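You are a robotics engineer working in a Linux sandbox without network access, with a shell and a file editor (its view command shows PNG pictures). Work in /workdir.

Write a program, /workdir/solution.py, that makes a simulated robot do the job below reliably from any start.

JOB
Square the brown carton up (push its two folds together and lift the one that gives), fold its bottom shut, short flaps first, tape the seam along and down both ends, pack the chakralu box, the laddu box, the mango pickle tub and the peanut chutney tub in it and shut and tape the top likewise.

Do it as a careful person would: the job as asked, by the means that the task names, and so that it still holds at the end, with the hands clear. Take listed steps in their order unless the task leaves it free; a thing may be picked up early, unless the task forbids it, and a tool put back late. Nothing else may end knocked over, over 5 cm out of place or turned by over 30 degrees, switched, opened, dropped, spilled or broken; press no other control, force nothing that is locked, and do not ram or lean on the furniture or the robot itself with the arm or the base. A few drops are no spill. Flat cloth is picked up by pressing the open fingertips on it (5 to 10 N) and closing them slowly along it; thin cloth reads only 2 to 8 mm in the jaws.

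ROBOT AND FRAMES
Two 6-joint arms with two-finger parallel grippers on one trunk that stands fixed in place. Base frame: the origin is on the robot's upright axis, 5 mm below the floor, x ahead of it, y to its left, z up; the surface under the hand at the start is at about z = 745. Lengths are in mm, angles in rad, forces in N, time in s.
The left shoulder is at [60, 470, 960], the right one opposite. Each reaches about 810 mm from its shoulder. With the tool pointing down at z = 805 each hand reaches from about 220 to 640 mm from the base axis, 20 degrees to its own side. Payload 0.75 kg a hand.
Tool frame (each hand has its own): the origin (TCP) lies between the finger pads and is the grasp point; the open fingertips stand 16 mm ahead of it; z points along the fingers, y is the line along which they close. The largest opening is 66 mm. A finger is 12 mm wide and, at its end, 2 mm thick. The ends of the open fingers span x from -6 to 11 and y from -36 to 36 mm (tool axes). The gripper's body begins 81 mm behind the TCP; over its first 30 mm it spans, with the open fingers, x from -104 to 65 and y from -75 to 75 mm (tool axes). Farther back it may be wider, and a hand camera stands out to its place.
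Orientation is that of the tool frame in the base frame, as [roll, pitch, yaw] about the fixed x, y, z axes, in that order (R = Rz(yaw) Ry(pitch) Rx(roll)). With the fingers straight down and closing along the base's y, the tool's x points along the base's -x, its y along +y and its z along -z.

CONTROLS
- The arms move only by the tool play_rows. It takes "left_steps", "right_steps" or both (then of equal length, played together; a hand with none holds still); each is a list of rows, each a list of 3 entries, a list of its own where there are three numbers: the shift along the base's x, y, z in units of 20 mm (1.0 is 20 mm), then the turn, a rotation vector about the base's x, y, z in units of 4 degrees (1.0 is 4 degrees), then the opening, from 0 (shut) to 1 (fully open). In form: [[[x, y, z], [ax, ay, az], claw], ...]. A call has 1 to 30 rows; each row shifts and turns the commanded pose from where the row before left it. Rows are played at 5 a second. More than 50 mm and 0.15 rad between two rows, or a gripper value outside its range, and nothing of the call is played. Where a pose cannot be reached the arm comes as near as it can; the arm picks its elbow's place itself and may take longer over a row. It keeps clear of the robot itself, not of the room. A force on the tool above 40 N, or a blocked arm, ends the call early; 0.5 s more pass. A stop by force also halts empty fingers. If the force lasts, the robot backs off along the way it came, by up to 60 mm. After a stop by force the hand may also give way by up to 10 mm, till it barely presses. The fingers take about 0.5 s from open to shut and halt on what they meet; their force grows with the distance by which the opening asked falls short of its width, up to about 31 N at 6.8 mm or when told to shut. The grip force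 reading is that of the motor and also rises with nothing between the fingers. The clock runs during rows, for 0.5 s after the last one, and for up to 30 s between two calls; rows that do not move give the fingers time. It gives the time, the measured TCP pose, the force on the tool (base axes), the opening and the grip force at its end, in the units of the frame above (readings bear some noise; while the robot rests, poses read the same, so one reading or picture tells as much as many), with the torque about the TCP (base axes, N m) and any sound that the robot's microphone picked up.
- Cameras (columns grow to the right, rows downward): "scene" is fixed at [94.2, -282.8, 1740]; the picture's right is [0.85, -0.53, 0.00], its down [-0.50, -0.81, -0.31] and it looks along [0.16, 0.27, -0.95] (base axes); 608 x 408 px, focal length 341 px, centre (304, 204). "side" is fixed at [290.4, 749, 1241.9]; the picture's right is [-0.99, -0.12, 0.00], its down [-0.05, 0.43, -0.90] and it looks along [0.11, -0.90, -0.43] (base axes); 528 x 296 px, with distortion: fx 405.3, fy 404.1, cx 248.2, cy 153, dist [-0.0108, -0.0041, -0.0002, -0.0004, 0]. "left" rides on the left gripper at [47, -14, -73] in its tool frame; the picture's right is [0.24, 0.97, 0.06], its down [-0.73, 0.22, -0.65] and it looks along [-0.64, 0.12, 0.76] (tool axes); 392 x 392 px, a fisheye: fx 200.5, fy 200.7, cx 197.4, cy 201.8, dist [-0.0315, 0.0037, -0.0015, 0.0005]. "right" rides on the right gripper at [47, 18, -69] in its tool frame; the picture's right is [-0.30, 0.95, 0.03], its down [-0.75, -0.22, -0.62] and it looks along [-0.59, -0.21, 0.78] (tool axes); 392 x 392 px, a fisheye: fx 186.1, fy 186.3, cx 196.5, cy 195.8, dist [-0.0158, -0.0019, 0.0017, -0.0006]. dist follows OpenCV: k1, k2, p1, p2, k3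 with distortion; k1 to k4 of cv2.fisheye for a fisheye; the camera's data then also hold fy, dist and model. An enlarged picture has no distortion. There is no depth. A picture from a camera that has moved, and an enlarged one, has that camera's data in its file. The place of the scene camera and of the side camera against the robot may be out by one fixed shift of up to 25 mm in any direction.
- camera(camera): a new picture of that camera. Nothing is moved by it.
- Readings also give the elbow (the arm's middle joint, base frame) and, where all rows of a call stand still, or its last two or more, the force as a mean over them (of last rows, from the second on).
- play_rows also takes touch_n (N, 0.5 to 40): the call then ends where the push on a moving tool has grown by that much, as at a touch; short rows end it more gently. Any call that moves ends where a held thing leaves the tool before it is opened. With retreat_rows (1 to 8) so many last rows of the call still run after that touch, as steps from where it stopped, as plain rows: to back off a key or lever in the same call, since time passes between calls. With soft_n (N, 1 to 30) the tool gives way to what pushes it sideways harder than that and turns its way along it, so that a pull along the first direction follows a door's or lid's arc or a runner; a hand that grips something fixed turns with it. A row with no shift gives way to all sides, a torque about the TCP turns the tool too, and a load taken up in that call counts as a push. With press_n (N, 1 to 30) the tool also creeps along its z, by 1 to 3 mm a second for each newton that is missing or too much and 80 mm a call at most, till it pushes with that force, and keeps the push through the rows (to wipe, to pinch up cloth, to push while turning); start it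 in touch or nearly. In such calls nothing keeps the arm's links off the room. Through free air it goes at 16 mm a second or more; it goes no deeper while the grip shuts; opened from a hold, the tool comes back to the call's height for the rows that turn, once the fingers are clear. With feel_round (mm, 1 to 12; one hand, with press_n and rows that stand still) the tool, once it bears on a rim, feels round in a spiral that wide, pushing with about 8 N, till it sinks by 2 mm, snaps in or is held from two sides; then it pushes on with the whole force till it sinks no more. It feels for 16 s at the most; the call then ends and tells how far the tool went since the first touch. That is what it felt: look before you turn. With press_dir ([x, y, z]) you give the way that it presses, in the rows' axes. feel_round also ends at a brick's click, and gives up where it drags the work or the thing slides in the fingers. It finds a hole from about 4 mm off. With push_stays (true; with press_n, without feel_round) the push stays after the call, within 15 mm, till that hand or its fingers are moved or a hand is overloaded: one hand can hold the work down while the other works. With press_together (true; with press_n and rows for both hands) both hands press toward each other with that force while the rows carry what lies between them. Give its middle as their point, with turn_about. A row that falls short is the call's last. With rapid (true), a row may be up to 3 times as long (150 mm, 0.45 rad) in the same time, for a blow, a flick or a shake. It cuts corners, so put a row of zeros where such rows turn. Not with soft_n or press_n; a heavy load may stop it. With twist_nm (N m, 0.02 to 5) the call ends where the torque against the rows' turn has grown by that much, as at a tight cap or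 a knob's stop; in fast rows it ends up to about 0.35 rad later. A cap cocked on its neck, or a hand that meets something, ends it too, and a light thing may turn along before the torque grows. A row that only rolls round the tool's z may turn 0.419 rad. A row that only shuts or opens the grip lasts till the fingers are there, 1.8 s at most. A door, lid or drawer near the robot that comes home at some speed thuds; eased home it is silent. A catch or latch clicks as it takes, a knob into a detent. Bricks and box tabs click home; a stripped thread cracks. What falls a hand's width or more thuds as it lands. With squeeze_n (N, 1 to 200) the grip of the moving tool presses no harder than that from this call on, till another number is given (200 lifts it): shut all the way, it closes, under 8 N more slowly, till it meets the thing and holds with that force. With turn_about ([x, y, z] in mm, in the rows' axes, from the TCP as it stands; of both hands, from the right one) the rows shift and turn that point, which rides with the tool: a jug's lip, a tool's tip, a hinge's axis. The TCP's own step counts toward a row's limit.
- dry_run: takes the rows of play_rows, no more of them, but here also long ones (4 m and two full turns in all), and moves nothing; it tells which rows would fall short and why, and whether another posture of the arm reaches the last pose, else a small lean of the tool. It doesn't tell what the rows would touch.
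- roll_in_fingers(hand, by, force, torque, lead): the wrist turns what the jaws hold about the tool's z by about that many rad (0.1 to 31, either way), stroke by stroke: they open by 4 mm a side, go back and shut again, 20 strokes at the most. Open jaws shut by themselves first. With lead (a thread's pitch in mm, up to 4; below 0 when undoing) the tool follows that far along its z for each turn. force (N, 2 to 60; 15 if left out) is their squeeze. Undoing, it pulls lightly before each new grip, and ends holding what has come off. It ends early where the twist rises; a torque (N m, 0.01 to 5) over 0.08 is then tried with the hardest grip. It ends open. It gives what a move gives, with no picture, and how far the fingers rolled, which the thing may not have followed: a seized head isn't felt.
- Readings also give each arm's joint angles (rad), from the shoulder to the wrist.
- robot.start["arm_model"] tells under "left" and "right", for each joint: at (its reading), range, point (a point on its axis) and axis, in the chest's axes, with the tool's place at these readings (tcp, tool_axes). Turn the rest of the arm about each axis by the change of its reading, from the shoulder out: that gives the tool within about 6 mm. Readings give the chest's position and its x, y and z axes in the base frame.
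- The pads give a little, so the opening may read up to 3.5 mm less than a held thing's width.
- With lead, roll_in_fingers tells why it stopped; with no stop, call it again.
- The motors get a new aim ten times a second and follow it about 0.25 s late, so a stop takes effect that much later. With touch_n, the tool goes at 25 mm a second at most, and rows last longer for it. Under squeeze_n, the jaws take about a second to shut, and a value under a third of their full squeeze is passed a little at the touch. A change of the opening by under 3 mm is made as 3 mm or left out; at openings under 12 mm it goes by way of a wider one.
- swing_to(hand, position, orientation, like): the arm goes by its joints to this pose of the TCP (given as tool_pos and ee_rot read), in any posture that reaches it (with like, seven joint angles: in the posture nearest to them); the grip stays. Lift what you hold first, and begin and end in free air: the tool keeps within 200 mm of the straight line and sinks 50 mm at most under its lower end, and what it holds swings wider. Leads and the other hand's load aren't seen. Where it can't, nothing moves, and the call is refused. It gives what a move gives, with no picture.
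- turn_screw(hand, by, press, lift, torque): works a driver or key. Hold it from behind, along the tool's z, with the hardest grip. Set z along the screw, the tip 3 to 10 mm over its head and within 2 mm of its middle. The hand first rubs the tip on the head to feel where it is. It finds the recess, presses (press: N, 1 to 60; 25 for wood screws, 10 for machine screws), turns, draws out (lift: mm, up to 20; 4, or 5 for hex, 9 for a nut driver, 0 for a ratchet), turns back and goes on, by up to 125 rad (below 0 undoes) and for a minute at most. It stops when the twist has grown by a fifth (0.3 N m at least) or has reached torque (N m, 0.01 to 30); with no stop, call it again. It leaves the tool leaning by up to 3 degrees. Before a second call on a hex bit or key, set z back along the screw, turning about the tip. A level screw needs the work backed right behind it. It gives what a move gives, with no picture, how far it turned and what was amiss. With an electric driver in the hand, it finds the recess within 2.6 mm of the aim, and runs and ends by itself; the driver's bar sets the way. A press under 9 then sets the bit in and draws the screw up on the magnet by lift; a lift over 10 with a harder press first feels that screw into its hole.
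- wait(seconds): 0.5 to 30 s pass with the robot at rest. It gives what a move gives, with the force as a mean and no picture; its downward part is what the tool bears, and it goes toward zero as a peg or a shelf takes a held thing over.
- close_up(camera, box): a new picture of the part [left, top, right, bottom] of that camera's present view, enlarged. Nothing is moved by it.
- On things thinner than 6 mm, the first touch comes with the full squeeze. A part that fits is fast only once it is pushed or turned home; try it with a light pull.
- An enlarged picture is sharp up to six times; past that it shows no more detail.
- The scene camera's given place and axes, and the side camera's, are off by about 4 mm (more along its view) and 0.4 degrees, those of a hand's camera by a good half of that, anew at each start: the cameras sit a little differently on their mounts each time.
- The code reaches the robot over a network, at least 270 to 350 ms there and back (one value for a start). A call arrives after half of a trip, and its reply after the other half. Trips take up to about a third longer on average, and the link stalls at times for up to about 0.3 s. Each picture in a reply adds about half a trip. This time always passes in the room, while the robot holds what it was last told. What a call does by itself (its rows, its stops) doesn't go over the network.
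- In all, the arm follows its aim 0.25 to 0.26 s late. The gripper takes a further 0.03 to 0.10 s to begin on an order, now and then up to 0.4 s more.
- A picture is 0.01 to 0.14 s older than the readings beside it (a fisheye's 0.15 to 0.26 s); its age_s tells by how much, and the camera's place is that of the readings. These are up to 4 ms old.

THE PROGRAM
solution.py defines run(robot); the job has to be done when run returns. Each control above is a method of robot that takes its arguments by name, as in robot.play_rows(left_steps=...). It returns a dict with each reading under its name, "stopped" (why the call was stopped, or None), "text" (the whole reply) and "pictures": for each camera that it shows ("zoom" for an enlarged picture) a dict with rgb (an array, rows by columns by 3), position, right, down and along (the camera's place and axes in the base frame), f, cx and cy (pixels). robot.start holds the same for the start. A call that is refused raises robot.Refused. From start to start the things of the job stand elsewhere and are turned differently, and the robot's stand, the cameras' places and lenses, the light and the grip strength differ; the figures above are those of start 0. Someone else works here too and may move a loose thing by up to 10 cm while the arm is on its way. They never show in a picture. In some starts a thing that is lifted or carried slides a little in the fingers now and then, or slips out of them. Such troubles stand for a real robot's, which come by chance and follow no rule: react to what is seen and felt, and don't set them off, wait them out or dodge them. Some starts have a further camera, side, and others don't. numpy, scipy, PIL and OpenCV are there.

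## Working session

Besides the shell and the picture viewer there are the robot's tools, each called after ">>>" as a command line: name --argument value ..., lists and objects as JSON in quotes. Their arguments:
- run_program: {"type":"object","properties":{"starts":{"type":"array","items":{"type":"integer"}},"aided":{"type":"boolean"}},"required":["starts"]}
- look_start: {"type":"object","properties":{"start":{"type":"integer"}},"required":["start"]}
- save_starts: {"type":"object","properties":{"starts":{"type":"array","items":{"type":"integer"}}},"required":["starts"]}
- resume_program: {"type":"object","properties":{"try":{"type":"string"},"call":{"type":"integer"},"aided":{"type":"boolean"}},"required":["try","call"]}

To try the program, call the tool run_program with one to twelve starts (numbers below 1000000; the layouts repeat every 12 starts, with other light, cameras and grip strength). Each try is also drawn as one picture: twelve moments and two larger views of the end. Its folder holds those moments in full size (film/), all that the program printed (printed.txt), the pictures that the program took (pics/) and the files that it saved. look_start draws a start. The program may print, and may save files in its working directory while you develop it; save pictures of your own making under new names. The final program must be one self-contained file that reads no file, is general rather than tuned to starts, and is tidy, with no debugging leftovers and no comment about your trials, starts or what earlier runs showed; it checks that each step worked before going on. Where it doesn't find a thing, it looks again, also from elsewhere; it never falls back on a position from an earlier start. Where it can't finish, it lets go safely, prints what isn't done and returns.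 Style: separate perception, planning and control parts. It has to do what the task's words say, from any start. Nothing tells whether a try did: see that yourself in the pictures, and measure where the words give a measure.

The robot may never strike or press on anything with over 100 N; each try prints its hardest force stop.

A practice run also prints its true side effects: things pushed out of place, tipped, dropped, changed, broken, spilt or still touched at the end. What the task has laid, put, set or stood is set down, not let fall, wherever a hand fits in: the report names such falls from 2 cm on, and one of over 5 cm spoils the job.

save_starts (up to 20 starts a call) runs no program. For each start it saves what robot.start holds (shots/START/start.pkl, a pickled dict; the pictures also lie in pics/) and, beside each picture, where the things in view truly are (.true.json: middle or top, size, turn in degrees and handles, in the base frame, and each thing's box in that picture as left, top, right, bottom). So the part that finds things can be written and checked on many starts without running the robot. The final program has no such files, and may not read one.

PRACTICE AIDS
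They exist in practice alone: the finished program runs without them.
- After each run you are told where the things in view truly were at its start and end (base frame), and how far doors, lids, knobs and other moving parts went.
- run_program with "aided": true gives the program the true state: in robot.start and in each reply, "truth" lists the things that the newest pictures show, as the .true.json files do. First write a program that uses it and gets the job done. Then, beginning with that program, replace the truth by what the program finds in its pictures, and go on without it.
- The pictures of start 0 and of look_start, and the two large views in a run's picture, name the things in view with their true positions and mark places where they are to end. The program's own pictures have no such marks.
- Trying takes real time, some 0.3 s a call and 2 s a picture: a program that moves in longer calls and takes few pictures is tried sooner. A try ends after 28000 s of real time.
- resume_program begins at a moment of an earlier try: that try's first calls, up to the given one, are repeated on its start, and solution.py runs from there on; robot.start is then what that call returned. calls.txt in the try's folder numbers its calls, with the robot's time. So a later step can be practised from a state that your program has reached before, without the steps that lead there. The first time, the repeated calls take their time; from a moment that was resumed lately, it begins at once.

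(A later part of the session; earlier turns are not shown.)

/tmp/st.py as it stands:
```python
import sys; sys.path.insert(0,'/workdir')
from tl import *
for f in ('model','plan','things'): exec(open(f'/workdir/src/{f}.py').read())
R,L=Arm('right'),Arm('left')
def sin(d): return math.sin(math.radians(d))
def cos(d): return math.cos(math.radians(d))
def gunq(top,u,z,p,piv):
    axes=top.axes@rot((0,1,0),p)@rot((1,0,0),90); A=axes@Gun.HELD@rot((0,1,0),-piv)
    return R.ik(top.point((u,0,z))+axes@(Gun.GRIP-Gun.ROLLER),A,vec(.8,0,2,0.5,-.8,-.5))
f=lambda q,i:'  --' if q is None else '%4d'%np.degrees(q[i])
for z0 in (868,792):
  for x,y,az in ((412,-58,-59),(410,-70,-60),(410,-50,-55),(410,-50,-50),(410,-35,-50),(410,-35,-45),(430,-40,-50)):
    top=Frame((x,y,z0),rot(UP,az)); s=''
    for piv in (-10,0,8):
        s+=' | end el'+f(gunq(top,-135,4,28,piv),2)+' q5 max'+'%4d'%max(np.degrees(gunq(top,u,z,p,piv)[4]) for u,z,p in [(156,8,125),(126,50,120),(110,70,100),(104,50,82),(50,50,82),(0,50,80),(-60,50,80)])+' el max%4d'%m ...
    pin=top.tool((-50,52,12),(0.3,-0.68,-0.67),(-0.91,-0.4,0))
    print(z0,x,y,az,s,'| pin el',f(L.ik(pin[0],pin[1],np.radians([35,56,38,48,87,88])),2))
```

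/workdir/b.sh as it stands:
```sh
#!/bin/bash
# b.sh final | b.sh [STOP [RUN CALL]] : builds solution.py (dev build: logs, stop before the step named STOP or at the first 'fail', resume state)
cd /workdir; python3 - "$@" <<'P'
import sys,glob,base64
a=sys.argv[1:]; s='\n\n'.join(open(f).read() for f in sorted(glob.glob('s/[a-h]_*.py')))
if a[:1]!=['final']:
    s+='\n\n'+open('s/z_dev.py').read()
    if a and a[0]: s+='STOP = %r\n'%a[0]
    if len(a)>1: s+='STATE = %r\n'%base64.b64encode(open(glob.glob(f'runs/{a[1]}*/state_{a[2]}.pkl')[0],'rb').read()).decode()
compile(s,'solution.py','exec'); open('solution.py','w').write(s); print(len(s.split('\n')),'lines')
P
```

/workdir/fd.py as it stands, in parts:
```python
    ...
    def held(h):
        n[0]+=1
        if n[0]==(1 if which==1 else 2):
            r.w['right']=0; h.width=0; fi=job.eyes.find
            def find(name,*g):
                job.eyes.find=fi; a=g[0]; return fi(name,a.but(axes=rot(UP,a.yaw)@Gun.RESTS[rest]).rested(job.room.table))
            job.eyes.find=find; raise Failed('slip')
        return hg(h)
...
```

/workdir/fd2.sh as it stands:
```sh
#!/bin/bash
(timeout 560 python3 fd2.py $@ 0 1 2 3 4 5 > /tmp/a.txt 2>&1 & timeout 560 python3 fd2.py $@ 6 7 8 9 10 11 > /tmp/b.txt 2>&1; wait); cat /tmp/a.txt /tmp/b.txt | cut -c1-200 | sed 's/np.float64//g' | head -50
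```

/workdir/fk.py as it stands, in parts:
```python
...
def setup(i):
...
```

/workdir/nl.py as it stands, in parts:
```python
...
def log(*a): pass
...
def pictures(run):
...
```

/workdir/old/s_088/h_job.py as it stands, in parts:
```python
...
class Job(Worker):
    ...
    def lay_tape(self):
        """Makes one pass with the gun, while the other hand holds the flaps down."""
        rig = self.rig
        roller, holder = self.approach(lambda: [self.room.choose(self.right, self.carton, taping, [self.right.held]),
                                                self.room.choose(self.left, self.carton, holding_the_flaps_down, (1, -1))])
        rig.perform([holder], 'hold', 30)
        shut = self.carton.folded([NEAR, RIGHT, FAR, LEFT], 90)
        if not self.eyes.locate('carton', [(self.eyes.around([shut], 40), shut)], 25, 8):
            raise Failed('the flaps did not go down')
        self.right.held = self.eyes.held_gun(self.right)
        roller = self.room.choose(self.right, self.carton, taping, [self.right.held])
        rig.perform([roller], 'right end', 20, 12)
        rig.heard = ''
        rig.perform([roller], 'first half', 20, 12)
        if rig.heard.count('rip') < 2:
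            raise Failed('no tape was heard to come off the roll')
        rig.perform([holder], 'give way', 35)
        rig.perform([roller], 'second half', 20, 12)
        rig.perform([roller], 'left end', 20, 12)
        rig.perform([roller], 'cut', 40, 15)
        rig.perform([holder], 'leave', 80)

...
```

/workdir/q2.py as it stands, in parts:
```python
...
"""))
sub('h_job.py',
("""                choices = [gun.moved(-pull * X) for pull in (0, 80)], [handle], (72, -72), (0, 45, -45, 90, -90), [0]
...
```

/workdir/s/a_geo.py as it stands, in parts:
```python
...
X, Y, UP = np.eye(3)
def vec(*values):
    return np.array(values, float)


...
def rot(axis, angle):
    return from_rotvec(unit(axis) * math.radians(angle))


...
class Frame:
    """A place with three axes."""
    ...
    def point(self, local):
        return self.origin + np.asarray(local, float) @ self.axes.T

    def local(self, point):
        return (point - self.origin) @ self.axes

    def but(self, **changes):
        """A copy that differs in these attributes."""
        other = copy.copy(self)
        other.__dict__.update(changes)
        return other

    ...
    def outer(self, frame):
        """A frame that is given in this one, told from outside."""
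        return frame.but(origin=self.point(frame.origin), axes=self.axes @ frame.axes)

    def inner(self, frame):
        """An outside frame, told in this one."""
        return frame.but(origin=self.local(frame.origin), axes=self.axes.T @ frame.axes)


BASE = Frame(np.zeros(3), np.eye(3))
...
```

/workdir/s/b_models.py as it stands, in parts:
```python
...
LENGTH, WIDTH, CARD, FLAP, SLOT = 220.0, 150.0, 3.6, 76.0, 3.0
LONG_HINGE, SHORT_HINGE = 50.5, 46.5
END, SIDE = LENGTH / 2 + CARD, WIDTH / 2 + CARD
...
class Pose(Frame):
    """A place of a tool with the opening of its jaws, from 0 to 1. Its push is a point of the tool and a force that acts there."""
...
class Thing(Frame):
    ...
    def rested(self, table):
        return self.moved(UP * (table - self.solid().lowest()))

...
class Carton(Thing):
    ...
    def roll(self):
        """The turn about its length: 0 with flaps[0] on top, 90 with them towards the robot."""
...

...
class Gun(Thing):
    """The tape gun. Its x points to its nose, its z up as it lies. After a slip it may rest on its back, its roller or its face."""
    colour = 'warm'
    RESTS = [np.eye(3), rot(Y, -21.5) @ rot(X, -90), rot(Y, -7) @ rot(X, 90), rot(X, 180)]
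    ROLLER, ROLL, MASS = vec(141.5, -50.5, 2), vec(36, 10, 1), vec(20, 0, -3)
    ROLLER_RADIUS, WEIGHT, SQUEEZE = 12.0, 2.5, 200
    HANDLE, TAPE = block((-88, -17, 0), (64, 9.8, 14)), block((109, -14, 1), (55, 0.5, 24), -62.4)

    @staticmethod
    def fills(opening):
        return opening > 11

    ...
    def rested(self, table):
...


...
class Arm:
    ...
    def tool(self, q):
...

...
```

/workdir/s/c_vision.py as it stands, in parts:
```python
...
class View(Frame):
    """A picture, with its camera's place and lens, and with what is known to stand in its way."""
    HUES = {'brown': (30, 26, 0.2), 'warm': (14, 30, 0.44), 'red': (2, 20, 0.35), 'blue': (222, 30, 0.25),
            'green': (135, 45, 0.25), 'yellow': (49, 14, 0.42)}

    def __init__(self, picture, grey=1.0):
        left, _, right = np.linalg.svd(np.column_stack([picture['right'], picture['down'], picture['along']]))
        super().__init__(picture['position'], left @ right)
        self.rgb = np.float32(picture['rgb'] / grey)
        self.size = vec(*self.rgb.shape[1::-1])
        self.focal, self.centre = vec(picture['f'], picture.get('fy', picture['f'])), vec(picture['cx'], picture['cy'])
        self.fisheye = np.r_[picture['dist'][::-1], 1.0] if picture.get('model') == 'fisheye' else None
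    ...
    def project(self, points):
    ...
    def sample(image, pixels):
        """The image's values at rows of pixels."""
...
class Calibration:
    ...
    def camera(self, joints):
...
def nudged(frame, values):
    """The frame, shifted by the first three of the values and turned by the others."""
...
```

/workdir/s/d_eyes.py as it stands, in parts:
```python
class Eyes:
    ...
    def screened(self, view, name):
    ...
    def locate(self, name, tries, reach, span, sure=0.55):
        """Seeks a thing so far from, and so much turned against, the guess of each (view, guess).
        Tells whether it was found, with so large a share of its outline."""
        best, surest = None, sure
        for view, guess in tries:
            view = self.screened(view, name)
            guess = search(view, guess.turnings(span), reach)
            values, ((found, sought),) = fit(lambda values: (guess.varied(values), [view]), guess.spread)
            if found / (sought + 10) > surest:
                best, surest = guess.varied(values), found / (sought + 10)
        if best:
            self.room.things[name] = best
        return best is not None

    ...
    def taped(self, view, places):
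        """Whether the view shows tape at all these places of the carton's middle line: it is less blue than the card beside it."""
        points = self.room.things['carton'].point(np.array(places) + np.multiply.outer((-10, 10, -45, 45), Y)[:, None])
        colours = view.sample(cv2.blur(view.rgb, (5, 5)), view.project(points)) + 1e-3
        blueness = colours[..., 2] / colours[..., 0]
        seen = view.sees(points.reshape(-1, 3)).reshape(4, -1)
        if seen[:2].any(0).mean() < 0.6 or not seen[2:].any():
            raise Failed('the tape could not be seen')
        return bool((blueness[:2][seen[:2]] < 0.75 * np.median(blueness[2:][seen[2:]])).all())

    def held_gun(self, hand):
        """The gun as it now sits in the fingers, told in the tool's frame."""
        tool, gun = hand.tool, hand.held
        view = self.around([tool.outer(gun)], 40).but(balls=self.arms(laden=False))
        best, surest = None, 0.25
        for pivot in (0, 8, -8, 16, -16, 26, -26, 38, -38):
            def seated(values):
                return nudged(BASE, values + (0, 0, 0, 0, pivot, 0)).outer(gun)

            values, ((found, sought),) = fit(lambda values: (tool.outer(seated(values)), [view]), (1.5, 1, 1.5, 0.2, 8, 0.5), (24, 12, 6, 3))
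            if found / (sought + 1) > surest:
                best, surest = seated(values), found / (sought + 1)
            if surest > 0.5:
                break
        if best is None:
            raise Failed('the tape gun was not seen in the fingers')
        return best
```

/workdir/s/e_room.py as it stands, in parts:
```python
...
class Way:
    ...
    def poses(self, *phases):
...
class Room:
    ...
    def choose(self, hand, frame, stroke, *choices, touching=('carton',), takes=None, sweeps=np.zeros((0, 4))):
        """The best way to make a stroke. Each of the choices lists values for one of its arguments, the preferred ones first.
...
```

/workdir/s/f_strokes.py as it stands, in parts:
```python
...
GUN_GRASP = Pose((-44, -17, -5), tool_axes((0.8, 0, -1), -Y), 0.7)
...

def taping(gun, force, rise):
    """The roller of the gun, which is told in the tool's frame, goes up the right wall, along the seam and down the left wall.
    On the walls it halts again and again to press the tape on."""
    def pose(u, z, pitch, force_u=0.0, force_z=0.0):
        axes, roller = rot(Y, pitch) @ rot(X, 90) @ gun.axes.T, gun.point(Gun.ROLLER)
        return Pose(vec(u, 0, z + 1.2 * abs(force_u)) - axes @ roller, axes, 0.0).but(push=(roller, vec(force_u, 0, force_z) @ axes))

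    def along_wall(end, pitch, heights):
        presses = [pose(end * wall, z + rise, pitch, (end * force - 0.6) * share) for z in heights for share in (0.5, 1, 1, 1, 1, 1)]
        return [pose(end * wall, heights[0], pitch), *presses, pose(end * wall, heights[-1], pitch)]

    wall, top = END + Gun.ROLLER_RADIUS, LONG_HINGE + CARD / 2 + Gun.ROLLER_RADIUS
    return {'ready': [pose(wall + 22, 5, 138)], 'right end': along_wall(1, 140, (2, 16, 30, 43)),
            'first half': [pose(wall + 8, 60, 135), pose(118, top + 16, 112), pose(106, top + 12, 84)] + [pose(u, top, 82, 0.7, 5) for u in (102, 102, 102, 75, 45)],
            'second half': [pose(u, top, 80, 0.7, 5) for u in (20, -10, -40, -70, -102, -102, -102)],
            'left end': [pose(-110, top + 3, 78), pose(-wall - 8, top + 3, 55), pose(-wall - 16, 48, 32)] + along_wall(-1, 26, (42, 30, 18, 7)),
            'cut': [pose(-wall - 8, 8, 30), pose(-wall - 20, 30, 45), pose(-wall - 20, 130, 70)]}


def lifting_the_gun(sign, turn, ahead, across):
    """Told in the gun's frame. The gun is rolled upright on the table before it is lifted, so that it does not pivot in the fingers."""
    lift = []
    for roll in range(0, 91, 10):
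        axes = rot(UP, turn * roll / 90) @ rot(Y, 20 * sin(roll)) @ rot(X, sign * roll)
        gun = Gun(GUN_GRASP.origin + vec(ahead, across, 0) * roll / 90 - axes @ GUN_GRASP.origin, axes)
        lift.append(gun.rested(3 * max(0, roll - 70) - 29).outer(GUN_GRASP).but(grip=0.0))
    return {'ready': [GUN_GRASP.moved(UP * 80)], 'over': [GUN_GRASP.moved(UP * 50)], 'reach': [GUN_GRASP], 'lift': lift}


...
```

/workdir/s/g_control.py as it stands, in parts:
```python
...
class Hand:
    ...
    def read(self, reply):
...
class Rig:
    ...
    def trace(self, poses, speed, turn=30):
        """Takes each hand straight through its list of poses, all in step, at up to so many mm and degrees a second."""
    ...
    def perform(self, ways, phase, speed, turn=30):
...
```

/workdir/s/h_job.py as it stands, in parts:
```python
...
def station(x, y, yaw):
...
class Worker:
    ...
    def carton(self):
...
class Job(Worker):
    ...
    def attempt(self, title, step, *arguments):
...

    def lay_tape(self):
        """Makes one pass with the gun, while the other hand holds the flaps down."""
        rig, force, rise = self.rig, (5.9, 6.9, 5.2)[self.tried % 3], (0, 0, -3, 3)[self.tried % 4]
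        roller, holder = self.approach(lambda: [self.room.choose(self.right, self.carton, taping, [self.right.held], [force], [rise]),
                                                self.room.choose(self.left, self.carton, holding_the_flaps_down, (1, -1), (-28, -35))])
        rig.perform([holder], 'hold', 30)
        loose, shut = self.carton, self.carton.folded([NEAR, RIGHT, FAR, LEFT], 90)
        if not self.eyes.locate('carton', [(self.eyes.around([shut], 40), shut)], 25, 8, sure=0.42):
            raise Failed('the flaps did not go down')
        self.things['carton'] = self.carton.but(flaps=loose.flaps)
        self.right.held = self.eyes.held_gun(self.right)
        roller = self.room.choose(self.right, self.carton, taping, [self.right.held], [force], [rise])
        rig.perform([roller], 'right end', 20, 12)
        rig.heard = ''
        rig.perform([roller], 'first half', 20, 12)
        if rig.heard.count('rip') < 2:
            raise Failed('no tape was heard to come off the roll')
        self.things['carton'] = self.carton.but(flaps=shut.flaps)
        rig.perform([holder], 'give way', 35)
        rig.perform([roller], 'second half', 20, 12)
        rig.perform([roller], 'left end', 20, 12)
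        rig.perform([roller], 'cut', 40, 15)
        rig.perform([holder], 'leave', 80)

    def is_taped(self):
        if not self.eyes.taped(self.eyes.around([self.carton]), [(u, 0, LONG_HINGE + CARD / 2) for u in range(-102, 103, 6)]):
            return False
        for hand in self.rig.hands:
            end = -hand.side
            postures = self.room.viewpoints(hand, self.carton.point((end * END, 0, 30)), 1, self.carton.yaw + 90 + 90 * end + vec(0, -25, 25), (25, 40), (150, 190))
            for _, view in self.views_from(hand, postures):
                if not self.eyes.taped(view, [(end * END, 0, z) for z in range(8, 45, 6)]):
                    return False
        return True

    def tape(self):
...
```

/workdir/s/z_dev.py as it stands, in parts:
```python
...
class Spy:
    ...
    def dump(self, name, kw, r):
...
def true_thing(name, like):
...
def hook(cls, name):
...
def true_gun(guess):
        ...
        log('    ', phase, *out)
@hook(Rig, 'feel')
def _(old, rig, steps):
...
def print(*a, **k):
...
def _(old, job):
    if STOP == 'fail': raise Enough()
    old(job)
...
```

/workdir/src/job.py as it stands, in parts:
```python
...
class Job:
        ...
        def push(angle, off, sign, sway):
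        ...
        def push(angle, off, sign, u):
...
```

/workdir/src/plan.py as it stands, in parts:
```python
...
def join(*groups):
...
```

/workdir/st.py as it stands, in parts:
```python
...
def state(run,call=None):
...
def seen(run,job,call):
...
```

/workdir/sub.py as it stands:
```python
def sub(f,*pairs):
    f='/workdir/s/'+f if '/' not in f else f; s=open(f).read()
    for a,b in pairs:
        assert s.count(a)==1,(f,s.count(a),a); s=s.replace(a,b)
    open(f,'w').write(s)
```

```bash
cd /workdir && cat > t22.py <<'E'
# tape-check statistics
from st import *
import re
rows=[]
for run in sorted(glob.glob('/workdir/runs/091*')+glob.glob('/workdir/runs/093*')+glob.glob('/workdir/runs/088*')):
    L=open(run+'/log.txt',errors='ignore').read().split('\n'); P={p[0]:p for p in pictures(run)}; 
    for k,l in enumerate(L):
        if 'taped True' not in l and 'taped False' not in l: continue
        n=int(l[1:].split()[0]); n=max(x for x in P if x<=n)
        try: job,_,conv=state(run,n)
        except Exception as e: continue
        _,cam,p,last,T=P[n]
        for h in job.rig.hands: h.read(last)
        v=View(dict(p,rgb=np.array(Image.open(p['file']).convert('RGB'))),job.eyes.greys[cam])
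        if cam=='scene': v=nudged(v,job.eyes.offsets)
        else: h=job.rig.hands[cam=='right']; c=h.calibration.camera(h.joints); v=v.but(origin=c.origin,axes=c.axes)
        m=[float(x) for x in re.findall(r'-?\d+\.?\d*',[x for x in L[:k] if 'see carton [' in x][-1])[1:5]]; c=Frame(m[:3],rot(UP,m[3])); end=np.sign(c.local(v.origin)[0])
        places=[(u,0,LONG_HINGE+CARD/2) for u in range(-102,103,6)] if cam=='scene' else [(end*END,0,z) for z in range(8,45,6)]
        pts=c.point(np.array(places)+np.multiply.outer((-10,10,-45,45),Y)[:,None]); C=v.sample(cv2.blur(v.rgb,(5,5)),v.project(pts))+1e-3
        rows.append((run[-11:-8]+run[-2:],n,cam,'True' in l,C))
pickle.dump(rows,open('/tmp/tape.pkl','wb')); print(len(rows))
E
timeout 500 python3 t22.py; cat > /tmp/v2.py <<'E'
import pickle,numpy as np,collections
R=pickle.load(open('/tmp/tape.pkl','rb')); S=collections.defaultdict(list)
for run,n,cam,ok,C in R:
    b=C[...,2]/C[...,0]; br=b[:2]/np.median(b[2:]); bl=b[:2]/b[2:].mean(0); ch=C[...,0]-C[...,2]; cr=ch[:2]/np.median(ch[2:])
    S[run,cam].append((ok,br.max(),br.min(),cr.min(),cr.max(),bl.max()))
for cam in('scene','left','right'):
    print(cam,'ok  ',' '.join('%s:%.2f/%.2f'%(k[0][3:],max(x[1] for x in v if x[0]),min(x[3] for x in v if x[0])) for k,v in S.items() if k[1]==cam and any(x[0] for x in v)))
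    print(cam,'not ',' '.join('%s:%.2f-%.2f/%.2f-%.2f'%(k[0][3:],x[1],x[2],x[3],x[4]) for k,v in S.items() if k[1]==cam for x in [x for x in v if not x[0]][:1]))
E
python3 /tmp/v2.py
```

```text
298
scene ok   36:0.57/1.77 37:0.49/1.70 38:0.54/1.70 39:0.47/1.72 42:0.61/1.73 43:0.50/1.71 45:0.54/1.70 46:0.48/1.74 36:0.56/1.77 37:0.49/1.70 38:0.53/1.70 40:0.49/1.74 41:0.55/1.73 43:0.52/1.69 44:0.51/1.69 46:0.49/1.74 47:0.49/1.75 48:0.56/1.71 49:0.54/1.72 51:0.53/1.74 52:0.56/1.80 53:0.54/1.73 54:0.55/1.77 55:0.48/1.74 56:0.38/1.75 57:0.59/1.68 59:0.50/1.56
scene not  50:0.77-0.47/1.52-1.87
left ok   36:0.58/1.70 37:0.52/1.63 38:0.45/1.77 46:0.61/1.66 36:0.60/1.76 37:0.49/1.68 38:0.44/1.83 40:0.56/1.78 41:0.58/2.11 43:0.43/1.84 44:0.47/1.80 46:0.62/1.77 47:0.53/1.73 48:0.48/1.74 49:0.47/1.94 51:0.47/1.77 52:0.56/1.85 53:0.54/1.72 54:0.50/1.83 56:0.56/1.77 57:0.52/1.88 59:0.57/1.73
left not  37:1.02-0.97/0.91-1.11 39:1.03-0.97/0.88-1.01 42:0.93-0.54/1.19-1.93 43:1.03-0.96/0.91-1.01 45:0.97-0.45/1.01-1.75 46:0.85-0.58/1.31-1.89 37:0.95-0.47/1.09-1.76 38:0.78-0.41/1.40-1.94 43:1.04-0.98/0.96-1.08 46:1.00-0.57/1.05-1.89 47:1.02-0.63/0.98-1.60 48:1.03-0.45/1.00-1.80 49:0.89-0.43/1.57-2.51 53:1.01-0.50/1.04-1.85 55:1.03-0.99/0.89-1.06
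right ok   36:0.70/1.48 37:0.65/1.55 38:0.68/1.48 46:0.68/1.58 37:0.65/1.50 38:0.58/1.50 40:0.66/1.50 43:0.49/1.51 44:0.65/1.46 46:0.70/1.51 47:0.57/1.49 48:0.73/1.41 49:0.63/1.48 51:0.65/1.47 52:0.63/1.54 53:0.65/1.53 54:0.68/1.54 56:0.63/1.49 57:0.70/1.49 59:0.71/1.46
right not  36:0.99-0.68/1.02-1.41 41:0.95-0.64/1.07-1.51 44:0.96-0.54/1.21-1.93
```

```bash
cd /workdir && cat > /tmp/e1.py <<'E'
import sys; sys.path.insert(0,'/workdir')
from sub import sub
sub('d_eyes.py',
("it is less blue than the card beside it.","it is more orange than the card beside it."),
("""        colours = view.sample(cv2.blur(view.rgb, (5, 5)), view.project(points)) + 1e-3
        blueness = colours[..., 2] / colours[..., 0]
""","""        red, _, blue = np.moveaxis(view.sample(cv2.blur(view.rgb, (5, 5)), view.project(points)), -1, 0) + 1e-3
        orange = (red - blue) * red / blue
"""),
("(blueness[:2][seen[:2]] < 0.75 * np.median(blueness[2:][seen[2:]]))","(orange[:2][seen[:2]] > 1.5 * np.median(orange[2:][seen[2:]]))"),
("""        for view, guess in tries:
            view = self.screened(view, name)
""","""        for view, guess in ((view, guess.but(colour=colour)) for view, guess in tries for colour in guess.shades or [guess.colour]):
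            view = self.screened(view, name)
"""),
("tool, gun = hand.tool, hand.held\n","tool, gun = hand.tool, hand.held.but(colour=Gun.colour)\n"))
sub('c_vision.py',("'warm': (14, 30, 0.44), 'red': (2, 20, 0.35), 'blue': (222, 30, 0.25),\n            'green'","'warm': (14, 30, 0.44), 'pale warm': (14, 30, 0.22), 'red': (2, 20, 0.35),\n            'blue': (222, 30, 0.25), 'green'"))
sub('b_models.py',("    colour = 'warm'\n","    colour, shades = 'warm', ('warm', 'pale warm')  # a sheen can make its roll look pale\n"))
sub('h_job.py',("for z in range(8, 45, 6)","for z in range(2, 45, 6)"))
E
python3 /tmp/e1.py; sed -n '/^class Thing/,/^class Carton/p' s/b_models.py | head -20; cat tg2.py; python3 tg2.py 093_start55 385 400 | cut -c1-200; python3 tg2.py 093_start55 476 484 | cut -c1-200;  python3 tg2.py 093_start48 334 341 | cut -c1-200; python3 tg2.py 093_start48 418 425 | cut -c1-200
```

```text
class Thing(Frame):
    """Something on the table. Its shape is the part that has its colour; its grain is the size of that part's details.
    A search has to try turns of it in steps, over its period."""
    colour, grain, step, period, spread = None, 5.0, 5, 360, (6, 6, 4)
    RESTS = [np.eye(3)]

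    def shape(self):
        raise NotImplementedError

    def solid(self):
        return self.shape()

    def rested(self, table):
        return self.moved(UP * (table - self.solid().lowest()))

    def restings(self, table):
        """The ways in which it may come to rest where it is, the likeliest first."""
        rests = sorted(self.RESTS, key=lambda rest: -rest[2] @ self.axes[2])
        return [self.but(axes=rot(UP, self.yaw) @ rest).rested(table) for rest in rests]

import sys,pickle,glob,numpy as np
run,a,b=sys.argv[1],int(sys.argv[2]),int(sys.argv[3])
f=open(glob.glob(f'runs/{run}*')[0]+'/calls.pkl','rb')
while True:
    try: n,name,kw,d=pickle.load(f)
    except EOFError: break
    if a<=n<=b:
        g=[t for t in d.get('truth',[]) if 'gun' in t['name']]
        print(n,name,len(kw.get('right_steps',[])),d.get('t'),d.get('right_tool_pos'),d.get('right_gripper_width'),[(np.round(t['centre']).tolist(),t['yaw'],t.get('tilt'),np.round(t['handles'][0]).tolist()) for t in g], d.get('stopped') or '', [l for l in d['text'].split('\n') if 'heard' in l])
385 play_rows 23 1023.2 [598.3, -408.0, 994.3] 22.3 [([576.0, -385.0, 943.0], 128.0, 90, [611.0, -430.0, 1019.0])]  ['heard: rip, rip']
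386 play_rows 23 1028.7 [601.9, -415.2, 1016.1] 22.3 [([581.0, -392.0, 965.0], 127.0, 91, [614.0, -438.0, 1041.0])]  ['heard: rip']
387 play_rows 22 1034.0 [576.9, -380.8, 1085.7] 22.1 [([565.0, -370.0, 1030.0], 125.0, 91, [584.0, -397.0, 1119.0])]  []
388 play_rows 22 1039.2 [532.9, -322.2, 1127.3] 21.9 [([533.0, -326.0, 1074.0], 120.0, 91, [531.0, -328.0, 1169.0])]  []
389 play_rows 22 1044.5 [488.0, -263.8, 1120.7] 21.9 [([497.0, -281.0, 1075.0], -52.0, 90, [480.0, -258.0, 1166.0])]  []
390 play_rows 20 1049.4 [450.1, -218.2, 1119.3] 21.9 [([459.0, -236.0, 1076.0], -57.0, 90, [443.0, -212.0, 1166.0])]  ['heard: rip, rip, rip']
391 play_rows 0 1053.5 [449.8, -217.8, 1119.5] 21.9 [([459.0, -235.0, 1076.0], -56.0, 90, [443.0, -212.0, 1166.0])]  []
392 play_rows 0 1057.3 [449.5, -217.8, 1119.2] 21.9 [([459.0, -235.0, 1076.0], -57.0, 89, [442.0, -212.0, 1166.0])]  []
393 play_rows 22 1062.6 [398.5, -151.3, 1117.0] 21.9 [([409.0, -170.0, 1077.0], -56.0, 90, [390.0, -144.0, 1166.0])]  ['heard: rip, rip, rip']
394 play_rows 21 1067.7 [356.4, -96.7, 1115.8] 21.9 [([368.0, -115.0, 1077.0], -55.0, 90, [348.0, -89.0, 1166.0])]  ['heard: rip, rip, rip']
395 play_rows 23 1073.2 [307.5, -32.8, 1107.7] 21.9 [([325.0, -59.0, 1081.0], -52.0, 90, [290.0, -13.0, 1157.0])]  []
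396 play_rows 23 1078.7 [264.3, 24.7, 1060.0] 21.9 [([285.0, -7.0, 1050.0], -52.0, 91, [236.0, 57.0, 1100.0])]  []
397 play_rows 23 1084.2 [258.5, 36.4, 1021.9] 22.8 [([279.0, 2.0, 1022.0], -53.0, 91, [225.0, 74.0, 1054.0])]  []
398 play_rows 23 1089.7 [259.9, 35.1, 994.3] 23.0 [([281.0, 1.0, 994.0], -53.0, 91, [227.0, 73.0, 1028.0])]  []
399 play_rows 20 1094.7 [251.5, 41.5, 977.3] 23.2 [([274.0, 9.0, 975.0], -51.0, 91, [219.0, 77.0, 1012.0])]  []
400 play_rows 15 1098.5 [277.2, 10.3, 1080.3] 23.2 [([296.0, -18.0, 1057.0], -50.0, 91, [257.0, 31.0, 1128.0])]  []
476 play_rows 20 1302.0 [449.9, -217.6, 1125.2] 21.9 [([459.0, -237.0, 1076.0], -54.0, 90, [441.0, -214.0, 1166.0])]  ['heard: rip, rip']
477 play_rows 0 1306.1 [449.6, -217.5, 1125.4] 21.9 [([459.0, -237.0, 1076.0], -54.0, 90, [441.0, -214.0, 1166.0])]  []
478 play_rows 0 1310.0 [449.4, -217.4, 1125.2] 21.9 [([458.0, -237.0, 1076.0], -54.0, 90, [441.0, -214.0, 1166.0])]  []
479 play_rows 22 1315.2 [400.2, -151.5, 1123.3] 21.9 [([411.0, -172.0, 1077.0], -53.0, 90, [391.0, -146.0, 1166.0])]  ['heard: rip, rip, rip']
480 play_rows 21 1320.3 [356.8, -95.9, 1122.2] 21.9 [([368.0, -117.0, 1077.0], -54.0, 90, [348.0, -90.0, 1166.0])]  ['heard: rip, rip, rip']
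481 play_rows 23 1325.8 [308.9, -34.4, 1110.5] 21.9 [([326.0, -64.0, 1078.0], -53.0, 90, [292.0, -18.0, 1154.0])]  []
482 play_rows 23 1331.3 [266.0, 24.4, 1063.2] 21.9 [([288.0, -13.0, 1049.0], -53.0, 90, [240.0, 51.0, 1099.0])]  []
483 play_rows 23 1336.8 [259.5, 37.4, 1022.2] 23.7 [([280.0, -4.0, 1017.0], -54.0, 92, [230.0, 68.0, 1053.0])]  ['heard: rip']
484 play_rows 23 1342.3 [260.3, 36.5, 994.9] 23.9 [([280.0, -4.0, 989.0], -55.0, 92, [231.0, 68.0, 1026.0])]  ['heard: rip']
334 play_rows 22 883.6 [391.2, -137.2, 1127.6] 21.8 [([404.0, -169.0, 1084.0], -54.0, 90, [384.0, -143.0, 1173.0])]  ['heard: rip, rip, rip']
335 play_rows 21 888.7 [347.5, -81.1, 1127.9] 21.8 [([361.0, -114.0, 1084.0], -55.0, 89, [341.0, -87.0, 1173.0])]  ['heard: rip, rip, rip']
336 play_rows 23 894.2 [294.5, -17.4, 1125.7] 21.8 [([318.0, -60.0, 1089.0], -50.0, 91, [281.0, -15.0, 1164.0])]  []
337 play_rows 23 899.6 [245.3, 42.4, 1080.4] 21.8 [([276.0, -8.0, 1058.0], -51.0, 91, [225.0, 55.0, 1107.0])]  []
338 play_rows 23 905.1 [239.4, 54.5, 1047.3] 21.9 [([273.0, 0.0, 1038.0], -52.0, 91, [217.0, 72.0, 1063.0])]  ['heard: rip']
339 play_rows 23 910.5 [230.5, 60.2, 1029.8] 22.3 [([264.0, 7.0, 1026.0], -52.0, 90, [206.0, 80.0, 1042.0])]  []
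340 play_rows 20 915.4 [225.3, 61.6, 998.0] 22.1 [([258.0, 8.0, 987.0], -53.0, 91, [204.0, 80.0, 1018.0])]  []
341 play_rows 15 919.3 [259.0, 24.1, 1101.0] 22.1 [([285.0, -23.0, 1070.0], -54.0, 90, [244.0, 32.0, 1137.0])]  []
418 play_rows 0 1127.4 [444.0, -213.0, 1126.8] 21.8 [([458.0, -239.0, 1083.0], -53.0, 90, [439.0, -216.0, 1173.0])]  []
419 play_rows 22 1132.7 [389.9, -145.8, 1128.9] 21.8 [([406.0, -176.0, 1084.0], -55.0, 89, [385.0, -149.0, 1173.0])]  ['heard: rip, rip, rip']
420 play_rows 21 1137.8 [343.3, -92.6, 1129.0] 21.8 [([361.0, -123.0, 1084.0], -52.0, 90, [340.0, -97.0, 1173.0])]  ['heard: rip, rip, rip']
421 play_rows 23 1143.3 [290.7, -28.9, 1128.3] 21.8 [([318.0, -70.0, 1090.0], -49.0, 91, [280.0, -26.0, 1166.0])]  []
422 play_rows 23 1148.8 [239.4, 29.5, 1081.4] 21.8 [([275.0, -20.0, 1059.0], -49.0, 91, [222.0, 42.0, 1107.0])]  []
423 play_rows 23 1154.3 [227.2, 43.2, 1042.3] 22.3 [([266.0, -10.0, 1030.0], -50.0, 91, [208.0, 59.0, 1062.0])]  ['heard: rip']
424 play_rows 23 1159.7 [230.0, 44.2, 1018.0] 22.4 [([268.0, -9.0, 1006.0], -50.0, 91, [211.0, 60.0, 1038.0])]  ['heard: rip']
425 play_rows 20 1164.6 [223.1, 48.1, 997.3] 22.6 [([262.0, -5.0, 984.0], -49.0, 91, [205.0, 62.0, 1019.0])]  ['heard: rip']
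```

```bash
cd /workdir && cat > /tmp/e1.py <<'E'
import sys; sys.path.insert(0,'/workdir')
from sub import sub
sub('b_models.py',("    colour, grain, step, period, spread = None, 5.0, 5, 360, (6, 6, 4)","    colour, shades, grain, step, period, spread = None, (), 5.0, 5, 360, (6, 6, 4)"))
s=open('/workdir/s/f_strokes.py').read(); a=s.index('def taping('); b=s.index('def lifting_the_gun')
s=s[:a]+'''def rolling(gun, u, z, pitch, force_u=0.0, force_z=0.0):
    """The pose that has the roller at this place, and this force on it. The gun is told in the tool's frame."""
    axes, roller = rot(Y, pitch) @ rot(X, 90) @ gun.axes.T, gun.point(Gun.ROLLER)
    return Pose(vec(u, 0, z) - axes @ roller, axes, 0.0).but(push=(roller, vec(force_u, 0, force_z) @ axes))


def on_wall(gun, end, z, force=0.0):
    return rolling(gun, end * (END + Gun.ROLLER_RADIUS + 3 * (not force)), z + 0.4 * force, 140 if end > 0 else 26, end * force)


def taping(gun):
    """The gun's roller goes up the right wall, along the seam and down the left wall."""
    pose, wall, top = functools.partial(rolling, gun), END + Gun.ROLLER_RADIUS, LONG_HINGE + CARD / 2 + Gun.ROLLER_RADIUS
    return {'ready': [pose(wall + 22, 5, 138)], 'right end': [on_wall(gun, 1, z) for z in (2, 43)],
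            'first half': [pose(wall + 8, 60, 135), pose(118, top + 16, 112), pose(106, top + 12, 84)] + [pose(u, top, 82, 0.7, 5) for u in (102, 102, 102, 75, 45)],
            'second half': [pose(u, top, 80, 0.7, 5) for u in (20, -10, -40, -70, -102, -102, -102)],
            'corner': [pose(-110, top + 3, 78), pose(-wall - 8, top + 3, 55), pose(-wall - 16, 48, 32)],
            'left end': [on_wall(gun, -1, z) for z in (42, 4)],
            'cut': [pose(-wall - 8, 8, 30), pose(-wall - 20, 30, 45), pose(-wall - 20, 130, 70)]}


'''+s[b:]
open('/workdir/s/f_strokes.py','w').write(s)
sub('h_job.py',
('''    def lay_tape(self):
''','''    def tape_wall(self, end, heights):
        """Presses the tape on a wall at one height after another, till three lengths of it have been heard to come off the roll.
        It is pressed little harder than that takes, as the gun yields in the fingers."""
        rig, least, most = self.rig, 3.0, 9.0

        def press(z, *forces):
            rig.trace({self.right: [self.carton.outer(on_wall(self.right.held, end, z, force)) for force in forces]}, 20, 12)
            return rig.heard.count('rip')

        rig.heard = ''
        for z in heights:
            rips = press(z, 0)
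            for force in np.arange(least, most + 0.5):
                if press(z, force, force, force) > rips:
                    least, most = force, force + 2
                    break
            if press(z, 0) >= 3:
                return

    def lay_tape(self):
'''),
("        rig, force, rise = self.rig, (5.9, 6.9, 5.2)[self.tried % 3], (0, 0, -3, 3)[self.tried % 4]\n","        rig, rise = self.rig, (0, 0, -3, 3)[self.tried % 4]\n"),
("[self.right.held], [force], [rise]),\n","[self.right.held]),\n"),
("[self.right.held], [force], [rise])\n","[self.right.held])\n"),
("        rig.perform([roller], 'right end', 20, 12)\n","        self.tape_wall(1, vec(3, 20, 40) + rise)\n"),
("        rig.perform([roller], 'left end', 20, 12)\n","        rig.perform([roller], 'corner', 20, 12)\n        self.tape_wall(-1, vec(42, 24, 12, 5, -2) + rise)\n"))
s=open('/workdir/s/z_dev.py').read()
s=s.replace("@hook(Rig, 'feel')","""@hook(Job, 'tape_wall')
def _(old, job, end, heights):
    D['wall'] = job
    try: old(job, end, heights)
    finally: D['wall'] = None
@hook(Rig, 'trace')
def _(old, rig, poses, *a):
    old(rig, poses, *a); job = D.get('wall')
    if job:
        h = job.right; c = job.carton; p = poses[h][-1]; g = h.tool.outer(h.held); pitch = lambda g: math.degrees(math.atan2(-g.axes[2, 0], g.axes[:, 0] @ c.axes[:, 0]))
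        out = ['z%.0f F%.1f' % (c.local(p.point(p.push[0]))[2], np.linalg.norm(p.push[1])), 'read', c.local(g.point(Gun.ROLLER)).round(), 'p%.0f w%.1f' % (pitch(g), h.width)]
        if 'red tape gun' in D['spy'].T:
            t = true_gun(g.axes); out += ['true', c.local(t.point(Gun.ROLLER)).round(), 'p%.0f' % pitch(t)]; tc = true_thing('carton', c)
            if tc is not None: out += ['c', c.local(tc.point((0, 0, 30)))[:2].round()]
        log('      press', *out, 'rips', rig.heard.count('rip'))
@hook(Rig, 'feel')""")
open('/workdir/s/z_dev.py','w').write(s)
E
python3 /tmp/e1.py; head -20 s/a_geo.py | grep import; ls runs/093_start55/state_* runs/093_start48/state_* | tr '\n' ' ' | sed 's/runs.093_start//g'; grep -a "== tape" runs/093_start55/log.txt runs/093_start48/log.txt
```

```text
import collections
import contextlib
import copy
import itertools
import math
import cv2
import numpy as np
from scipy.optimize import least_squares
from scipy.spatial.transform import Rotation
48/state_0.pkl 48/state_121.pkl 48/state_133.pkl 48/state_189.pkl 48/state_234.pkl 48/state_255.pkl 48/state_283.pkl 48/state_461.pkl 48/state_513.pkl 48/state_553.pkl 48/state_578.pkl 48/state_620.pkl 48/state_650.pkl 48/state_679.pkl 48/state_701.pkl 48/state_728.pkl 48/state_911.pkl 55/state_0.pkl 55/state_123.pkl 55/state_135.pkl 55/state_191.pkl 55/state_240.pkl 55/state_263.pkl 55/state_340.pkl 55/state_737.pkl runs/093_start55/log.txt:#340 == tape the bottom t 901.2 wall 655 cpu 29
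runs/093_start48/log.txt:#283 == tape the bottom t 730.9 wall 531 cpu 25
runs/093_start48/log.txt:#728 == tape the top t 2019.9 wall 1575 cpu 40
```

```bash
cd /workdir && sed -i 's/^import itertools/import functools\nimport itertools/' s/a_geo.py && sed -i "s/    if STOP and STOP in title: raise Enough()/    if STOP and any(s in title for s in STOP.split('|')): raise Enough()/; s/if STOP == 'fail': raise/if STOP and 'fail' in STOP: raise/" s/z_dev.py && ./b.sh 'fail|turn the' 093_start55 340
```

```text
2146 lines
```

>>> resume_program --try "093_start55" --call 340 --aided true

```text
start 55: the program ran to its end; ended at 1217 s after 116 calls; force stops 0; side effects: none; picture: runs/094_start55/film.png
truly, at the start (base frame, mm): chakralu box middle [352.0, 273.0, 757.0], turned 14.0 degrees; brown carton inside top [295.0, 76.0, 817.0], turned -84.0 degrees; laddu box middle [308.0, -376.0, 756.0], turned 166.0 degrees; mango pickle tub middle [484.0, 275.0, 758.0], turned -62.0 degrees; peanut chutney tub middle [468.0, -323.0, 758.0], turned -86.0 degrees; brown carton back bottom flap middle [266.0, -78.0, 749.0], turned to 0.0 degrees (shut 90.0, open 0.0); brown carton right bottom flap middle [273.0, -112.0, 743.0], turned to -0.0 degrees (shut 90.0, open 0.0); brown carton back wall middle [354.0, -69.0, 749.0], turned to 178.0 degrees (shut 90.0, open 0.0); brown carton right wall middle [358.0, -104.0, 743.0], turned to 2.0 degrees (shut 90.0, open 0.0); brown carton left bottom flap middle [251.0, 107.0, 747.0], turned to 0.0 degrees (shut 90.0, open 0.0); brown carton left wall middle [336.0, 115.0, 747.0], turned to 2.0 degrees (shut 90.0, open 0.0); brown carton front bottom flap middle [251.0, 71.0, 740.0], turned to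 0.0 degrees (shut 90.0, open 0.0); brown carton back top flap middle [443.0, -60.0, 749.0], turned to 0.0 degrees (shut 90.0, open 0.0); brown carton right top flap middle [442.0, -95.0, 743.0], turned to -0.0 degrees (shut 90.0, open 0.0); brown carton left top flap middle [420.0, 124.0, 747.0], turned to 0.0 degrees (shut 90.0, open 0.0); brown carton front top flap middle [428.0, 89.0, 740.0], turned to 0.0 degrees (shut 90.0, open 0.0)
truly, at the end (base frame, mm): brown carton middle [353.0, -223.0, 865.0], turned -52.0 degrees; chakralu box middle [399.0, 352.0, 757.0], turned 14.0 degrees; brown carton inside top [414.0, -176.0, 909.0], turned -52.0 degrees; laddu box middle [308.0, -376.0, 756.0], turned 166.0 degrees; mango pickle tub middle [484.0, 275.0, 758.0], turned -62.0 degrees; peanut chutney tub middle [468.0, -323.0, 758.0], turned -86.0 degrees; red tape gun middle [409.0, -449.0, 767.0], turned 35.0 degrees; brown carton front bottom flap middle [383.0, -200.0, 915.0], turned to 90.2 degrees (shut 90.0, open 0.0); brown carton right bottom flap middle [459.0, -233.0, 912.0], turned to 90.0 degrees (shut 90.0, open 0.0); brown carton front top flap middle [354.0, -223.0, 776.0], turned to 1.0 degrees (shut 90.0, open 0.0); brown carton right wall middle [483.0, -263.0, 865.0], turned to 90.0 degrees (shut 90.0, open 0.0)
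truly, parts that move: brown carton back bottom flap turns from 90 (shut) to 0 (open) degrees: 0 at the start, 0 to 90.4 on the way, 90.3 at the end; brown carton right bottom flap turns from 90 (shut) to 0 (open) degrees: -0 at the start, -0 to 133.1 on the way, 90 at the end; brown carton back wall turns from 90 (shut) to 0 (open) degrees: 178 at the start, 45 to 178 on the way, 90 at the end; brown carton right wall turns from 90 (shut) to 0 (open) degrees: 2 at the start, 2 to 135 on the way, 90 at the end; brown carton left bottom flap turns from 90 (shut) to 0 (open) degrees: 0 at the start, 0 to 125 on the way, 90 at the end; brown carton left wall turns from 90 (shut) to 0 (open) degrees: 2 at the start, 2 to 135 on the way, 90 at the end; brown carton front bottom flap turns from 90 (shut) to 0 (open) degrees: 0 at the start, -1.1 to 90.3 on the way, 90.2 at the end; brown carton back top flap turns from 90 (shut) to 0 (open) degrees: 0 at the start, -0.9 to 4 on the way, 0.9 at the end
```

```bash
cd /workdir && grep -aE "press z|taped|!!|held gun|snap|Error" runs/094*/log.txt | sed 's/\.\([] ]\)/\1/g; s/  */ /g; s/ press//' | cut -c1-140 | head -70
```

```text
#384 held gun [ 3.1 -1 3.8 0 -2.7 -0.6] [[382, 647]]
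#385 z3 F0.0 read [129 0 3] p140 w21.9 true [129 5 8] p141 c [-1 2] rips 0
#386 z4 F3.0 read [121 -1 8] p140 w22.1 true [124 2 7] p140 c [-1 2] rips 1
#387 z3 F0.0 read [129 -0 3] p139 w22.1 true [133 2 2] p139 c [-1 2] rips 1
#388 z20 F0.0 read [130 -0 20] p140 w22.1 true [132 3 18] p139 c [-1 2] rips 1
#389 z21 F3.0 read [121 -0 24] p140 w22.1 true [125 5 20] p139 c [-1 2] rips 1
#390 z22 F4.0 read [120 0 25] p141 w22.1 true [125 5 22] p139 c [-1 2] rips 2
#391 z20 F0.0 read [130 1 20] p140 w22.1 true [134 4 18] p138 c [-1 2] rips 2
#392 z40 F0.0 read [129 -1 40] p140 w22.1 true [133 2 38] p139 c [-1 2] rips 2
#393 z42 F4.0 read [119 -1 46] p140 w22.3 true [124 3 41] p139 c [-1 2] rips 3
#394 z40 F0.0 read [129 0 40] p140 w22.3 true [134 4 37] p138 c [-1 2] rips 3
#406 z42 F0.0 read [-131 -1 44] p27 w21.9 true [-135 1 42] p27 c [-1 3] rips 0
#407 z43 F3.0 read [-120 -2 48] p25 w22.1 true [-127 1 42] p27 c [-1 3] rips 0
#408 z44 F4.0 read [-119 -1 49] p25 w22.1 true [-127 -1 41] p28 c [-1 3] rips 0
#409 z44 F5.0 read [-118 -2 49] p25 w22.1 true [-128 1 39] p28 c [-1 3] rips 0
#410 z44 F6.0 read [-116 -2 51] p25 w22.3 true [-128 2 38] p29 c [-1 3] rips 0
#411 z45 F7.0 read [-112 -3 52] p24 w23.0 true [-127 1 34] p31 c [-1 3] rips 0
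#412 z45 F8.0 read [-111 -3 52] p24 w23.0 true [-128 2 32] p32 c [-1 3] rips 0
#413 z46 F9.0 read [-110 -1 53] p24 w23.5 true [-127 0 33] p32 c [-1 3] rips 1
#414 z42 F0.0 read [-132 2 42] p26 w23.5 true [-151 3 22] p34 c [-1 3] rips 1
#415 z24 F0.0 read [-133 1 25] p27 w23.5 true [-153 2 5] p35 c [-1 3] rips 1
#416 z28 F9.0 read [-109 -2 35] p24 w23.7 true [-128 -1 12] p32 c [-1 3] rips 2
#417 z24 F0.0 read [-130 -1 25] p26 w23.7 true [-151 -1 3] p35 c [-1 3] rips 2
#418 z12 F0.0 read [-133 0 10] p26 w23.7 true [-153 0 -12] p35 c [-1 3] rips 2
#419 z16 F9.0 read [-109 -2 22] p24 w23.7 true [-127 -2 -1] p32 c [-1 3] rips 3
#420 z12 F0.0 read [-132 1 11] p26 w23.7 true [-152 1 -11] p35 c [-1 3] rips 3
#422 play_rows heard: snap
#444 taped True
#450 taped True
#456 taped True
```

```bash
cd /workdir && cat > t23.py <<'E'
from fk import *
import nl
src=open('s/f_strokes.py').read()
r,job=setup(7)
while job.todo[0][0]!='tape the bottom': assert job.attempt(*job.todo[0]); job.todo.pop(0)
for k in list(job.things):
    if k!='carton': del job.things[k]
c0=job.carton; job.right.held=GUN_GRASP.inner(Gun(BASE.origin,BASE.axes)); job.right.width=21
for top in (0,1):
  c=c0.but(flaps=np.array([[52,80,52,80],[90*top]*4],float))
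  for st in eval(sys.argv[1]):
    S=station(*st); job.things['carton']=c.but(origin=S.origin,axes=S.axes).rested(job.room.table-(8 if top else -8)); out=[]
    for p in eval(sys.argv[2]):
        exec(src.replace('140 if end > 0 else 26','140 if end > 0 else %d'%p),nl.__dict__)
        try: w=job.room.choose(job.right,job.carton,nl.taping,[job.right.held]); out.append('%d: %s %.2f'%(p,w.why or '',w.ease))
        except Failed as e: out.append('%d: NO %s'%(p,str(e)[46:]))
    print(top,st,*out)
E
python3 t23.py "[(410,-176,-51.5),(440,-176,-60),(440,-220,-60),(440,-220,-70),(470,-200,-51.5)]" "(26,18,12,6)" | sed 's/np.float64//g'
```

```text
0 (410, -176, -51.5) 26:  0.35 18:  0.35 12:  0.30 6:  0.23
0 (440, -176, -60) 26:  0.14 18:  0.02 12: NO [({}, (-0.04))] 6: NO []
0 (440, -220, -60) 26:  0.35 18:  0.31 12:  0.24 6:  0.18
0 (440, -220, -70) 26:  0.01 18: NO [({}, (-0.16))] 12: NO [] 6: NO []
0 (470, -200, -51.5) 26:  0.10 18:  0.10 12:  0.10 6:  0.10
1 (410, -176, -51.5) 26:  0.31 18: NO [({'stand': -20}, (0.27))] 12: NO [({'stand': -43}, (0.17))] 6: NO [({'stand': -68}, (0.07))]
1 (440, -176, -60) 26:  0.09 18: NO [({'stand': -2}, (-0.02))] 12: NO [] 6: NO []
1 (440, -220, -60) 26:  0.31 18: NO [({'stand': -2}, (0.24))] 12: NO [({'stand': -3}, (0.14))] 6: NO [({'stand': -21}, (0.03))]
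1 (440, -220, -70) 26:  0.03 18: NO [] 12: NO [] 6: NO []
1 (470, -200, -51.5) 26:  0.05 18: NO [({'stand': -9}, (0.05))] 12: NO [({'stand': -12}, (0.05))] 6: NO [({'stand': -21}, (0.05))]
```

```bash
cd /workdir && sed -i 's/140 if end > 0 else 26/140 if end > 0 else 14/' s/f_strokes.py && ./b.sh 'fail|turn the' 093_start55 340; sed -i 's/140 if end > 0 else 14/140 if end > 0 else 26/' s/f_strokes.py; cat > pw.sh <<'E'
grep -aE "press z|taped|!!|held gun|snap|Error" runs/$1*/log.txt | sed 's/\.\([] ]\)/\1/g; s/  */ /g; s/ press//' | cut -c1-140
E
chmod +x pw.sh
```

```text
2146 lines
```

>>> resume_program --try "093_start55" --call 340 --aided true

```text
start 55: the program ran to its end; ended at 1202 s after 109 calls; force stops 0; side effects: none; picture: runs/095_start55/film.png
truly, at the start (base frame, mm): chakralu box middle [352.0, 273.0, 757.0], turned 14.0 degrees; brown carton inside top [295.0, 76.0, 817.0], turned -84.0 degrees; laddu box middle [308.0, -376.0, 756.0], turned 166.0 degrees; mango pickle tub middle [484.0, 275.0, 758.0], turned -62.0 degrees; peanut chutney tub middle [468.0, -323.0, 758.0], turned -86.0 degrees; brown carton back bottom flap middle [266.0, -78.0, 749.0], turned to 0.0 degrees (shut 90.0, open 0.0); brown carton right bottom flap middle [273.0, -112.0, 743.0], turned to -0.0 degrees (shut 90.0, open 0.0); brown carton back wall middle [354.0, -69.0, 749.0], turned to 178.0 degrees (shut 90.0, open 0.0); brown carton right wall middle [358.0, -104.0, 743.0], turned to 2.0 degrees (shut 90.0, open 0.0); brown carton left bottom flap middle [251.0, 107.0, 747.0], turned to 0.0 degrees (shut 90.0, open 0.0); brown carton left wall middle [336.0, 115.0, 747.0], turned to 2.0 degrees (shut 90.0, open 0.0);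 brown carton front bottom flap middle [251.0, 71.0, 740.0], turned to 0.0 degrees (shut 90.0, open 0.0); brown carton back top flap middle [443.0, -60.0, 749.0], turned to 0.0 degrees (shut 90.0, open 0.0); brown carton right top flap middle [442.0, -95.0, 743.0], turned to -0.0 degrees (shut 90.0, open 0.0); brown carton left top flap middle [420.0, 124.0, 747.0], turned to 0.0 degrees (shut 90.0, open 0.0); brown carton front top flap middle [428.0, 89.0, 740.0], turned to 0.0 degrees (shut 90.0, open 0.0)
truly, at the end (base frame, mm): brown carton middle [354.0, -223.0, 865.0], turned -52.0 degrees; chakralu box middle [399.0, 352.0, 757.0], turned 14.0 degrees; brown carton inside top [414.0, -176.0, 909.0], turned -52.0 degrees; laddu box middle [308.0, -376.0, 756.0], turned 166.0 degrees; mango pickle tub middle [484.0, 275.0, 758.0], turned -62.0 degrees; peanut chutney tub middle [468.0, -323.0, 758.0], turned -86.0 degrees; red tape gun middle [410.0, -448.0, 767.0], turned 35.0 degrees; brown carton front bottom flap middle [384.0, -199.0, 915.0], turned to 90.2 degrees (shut 90.0, open 0.0); brown carton right bottom flap middle [459.0, -234.0, 912.0], turned to 90.0 degrees (shut 90.0, open 0.0); brown carton front top flap middle [354.0, -222.0, 776.0], turned to 0.9 degrees (shut 90.0, open 0.0); brown carton right wall middle [483.0, -264.0, 865.0], turned to 90.0 degrees (shut 90.0, open 0.0)
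truly, parts that move: brown carton back bottom flap turns from 90 (shut) to 0 (open) degrees: 0 at the start, 0 to 90.3 on the way, 90.3 at the end; brown carton right bottom flap turns from 90 (shut) to 0 (open) degrees: -0 at the start, -0 to 90 on the way, 90 at the end; brown carton back wall turns from 90 (shut) to 0 (open) degrees: 178 at the start, 90 to 178 on the way, 90 at the end; brown carton right wall turns from 90 (shut) to 0 (open) degrees: 2 at the start, 2 to 90 on the way, 90 at the end; brown carton left bottom flap turns from 90 (shut) to 0 (open) degrees: 0 at the start, 0 to 90 on the way, 90 at the end; brown carton left wall turns from 90 (shut) to 0 (open) degrees: 2 at the start, 2 to 90 on the way, 90 at the end; brown carton front bottom flap turns from 90 (shut) to 0 (open) degrees: 0 at the start, 0 to 90.3 on the way, 90.2 at the end; brown carton back top flap turns from 90 (shut) to 0 (open) degrees: 0 at the start, 0 to 0.9 on the way, 0.9 at the end
```

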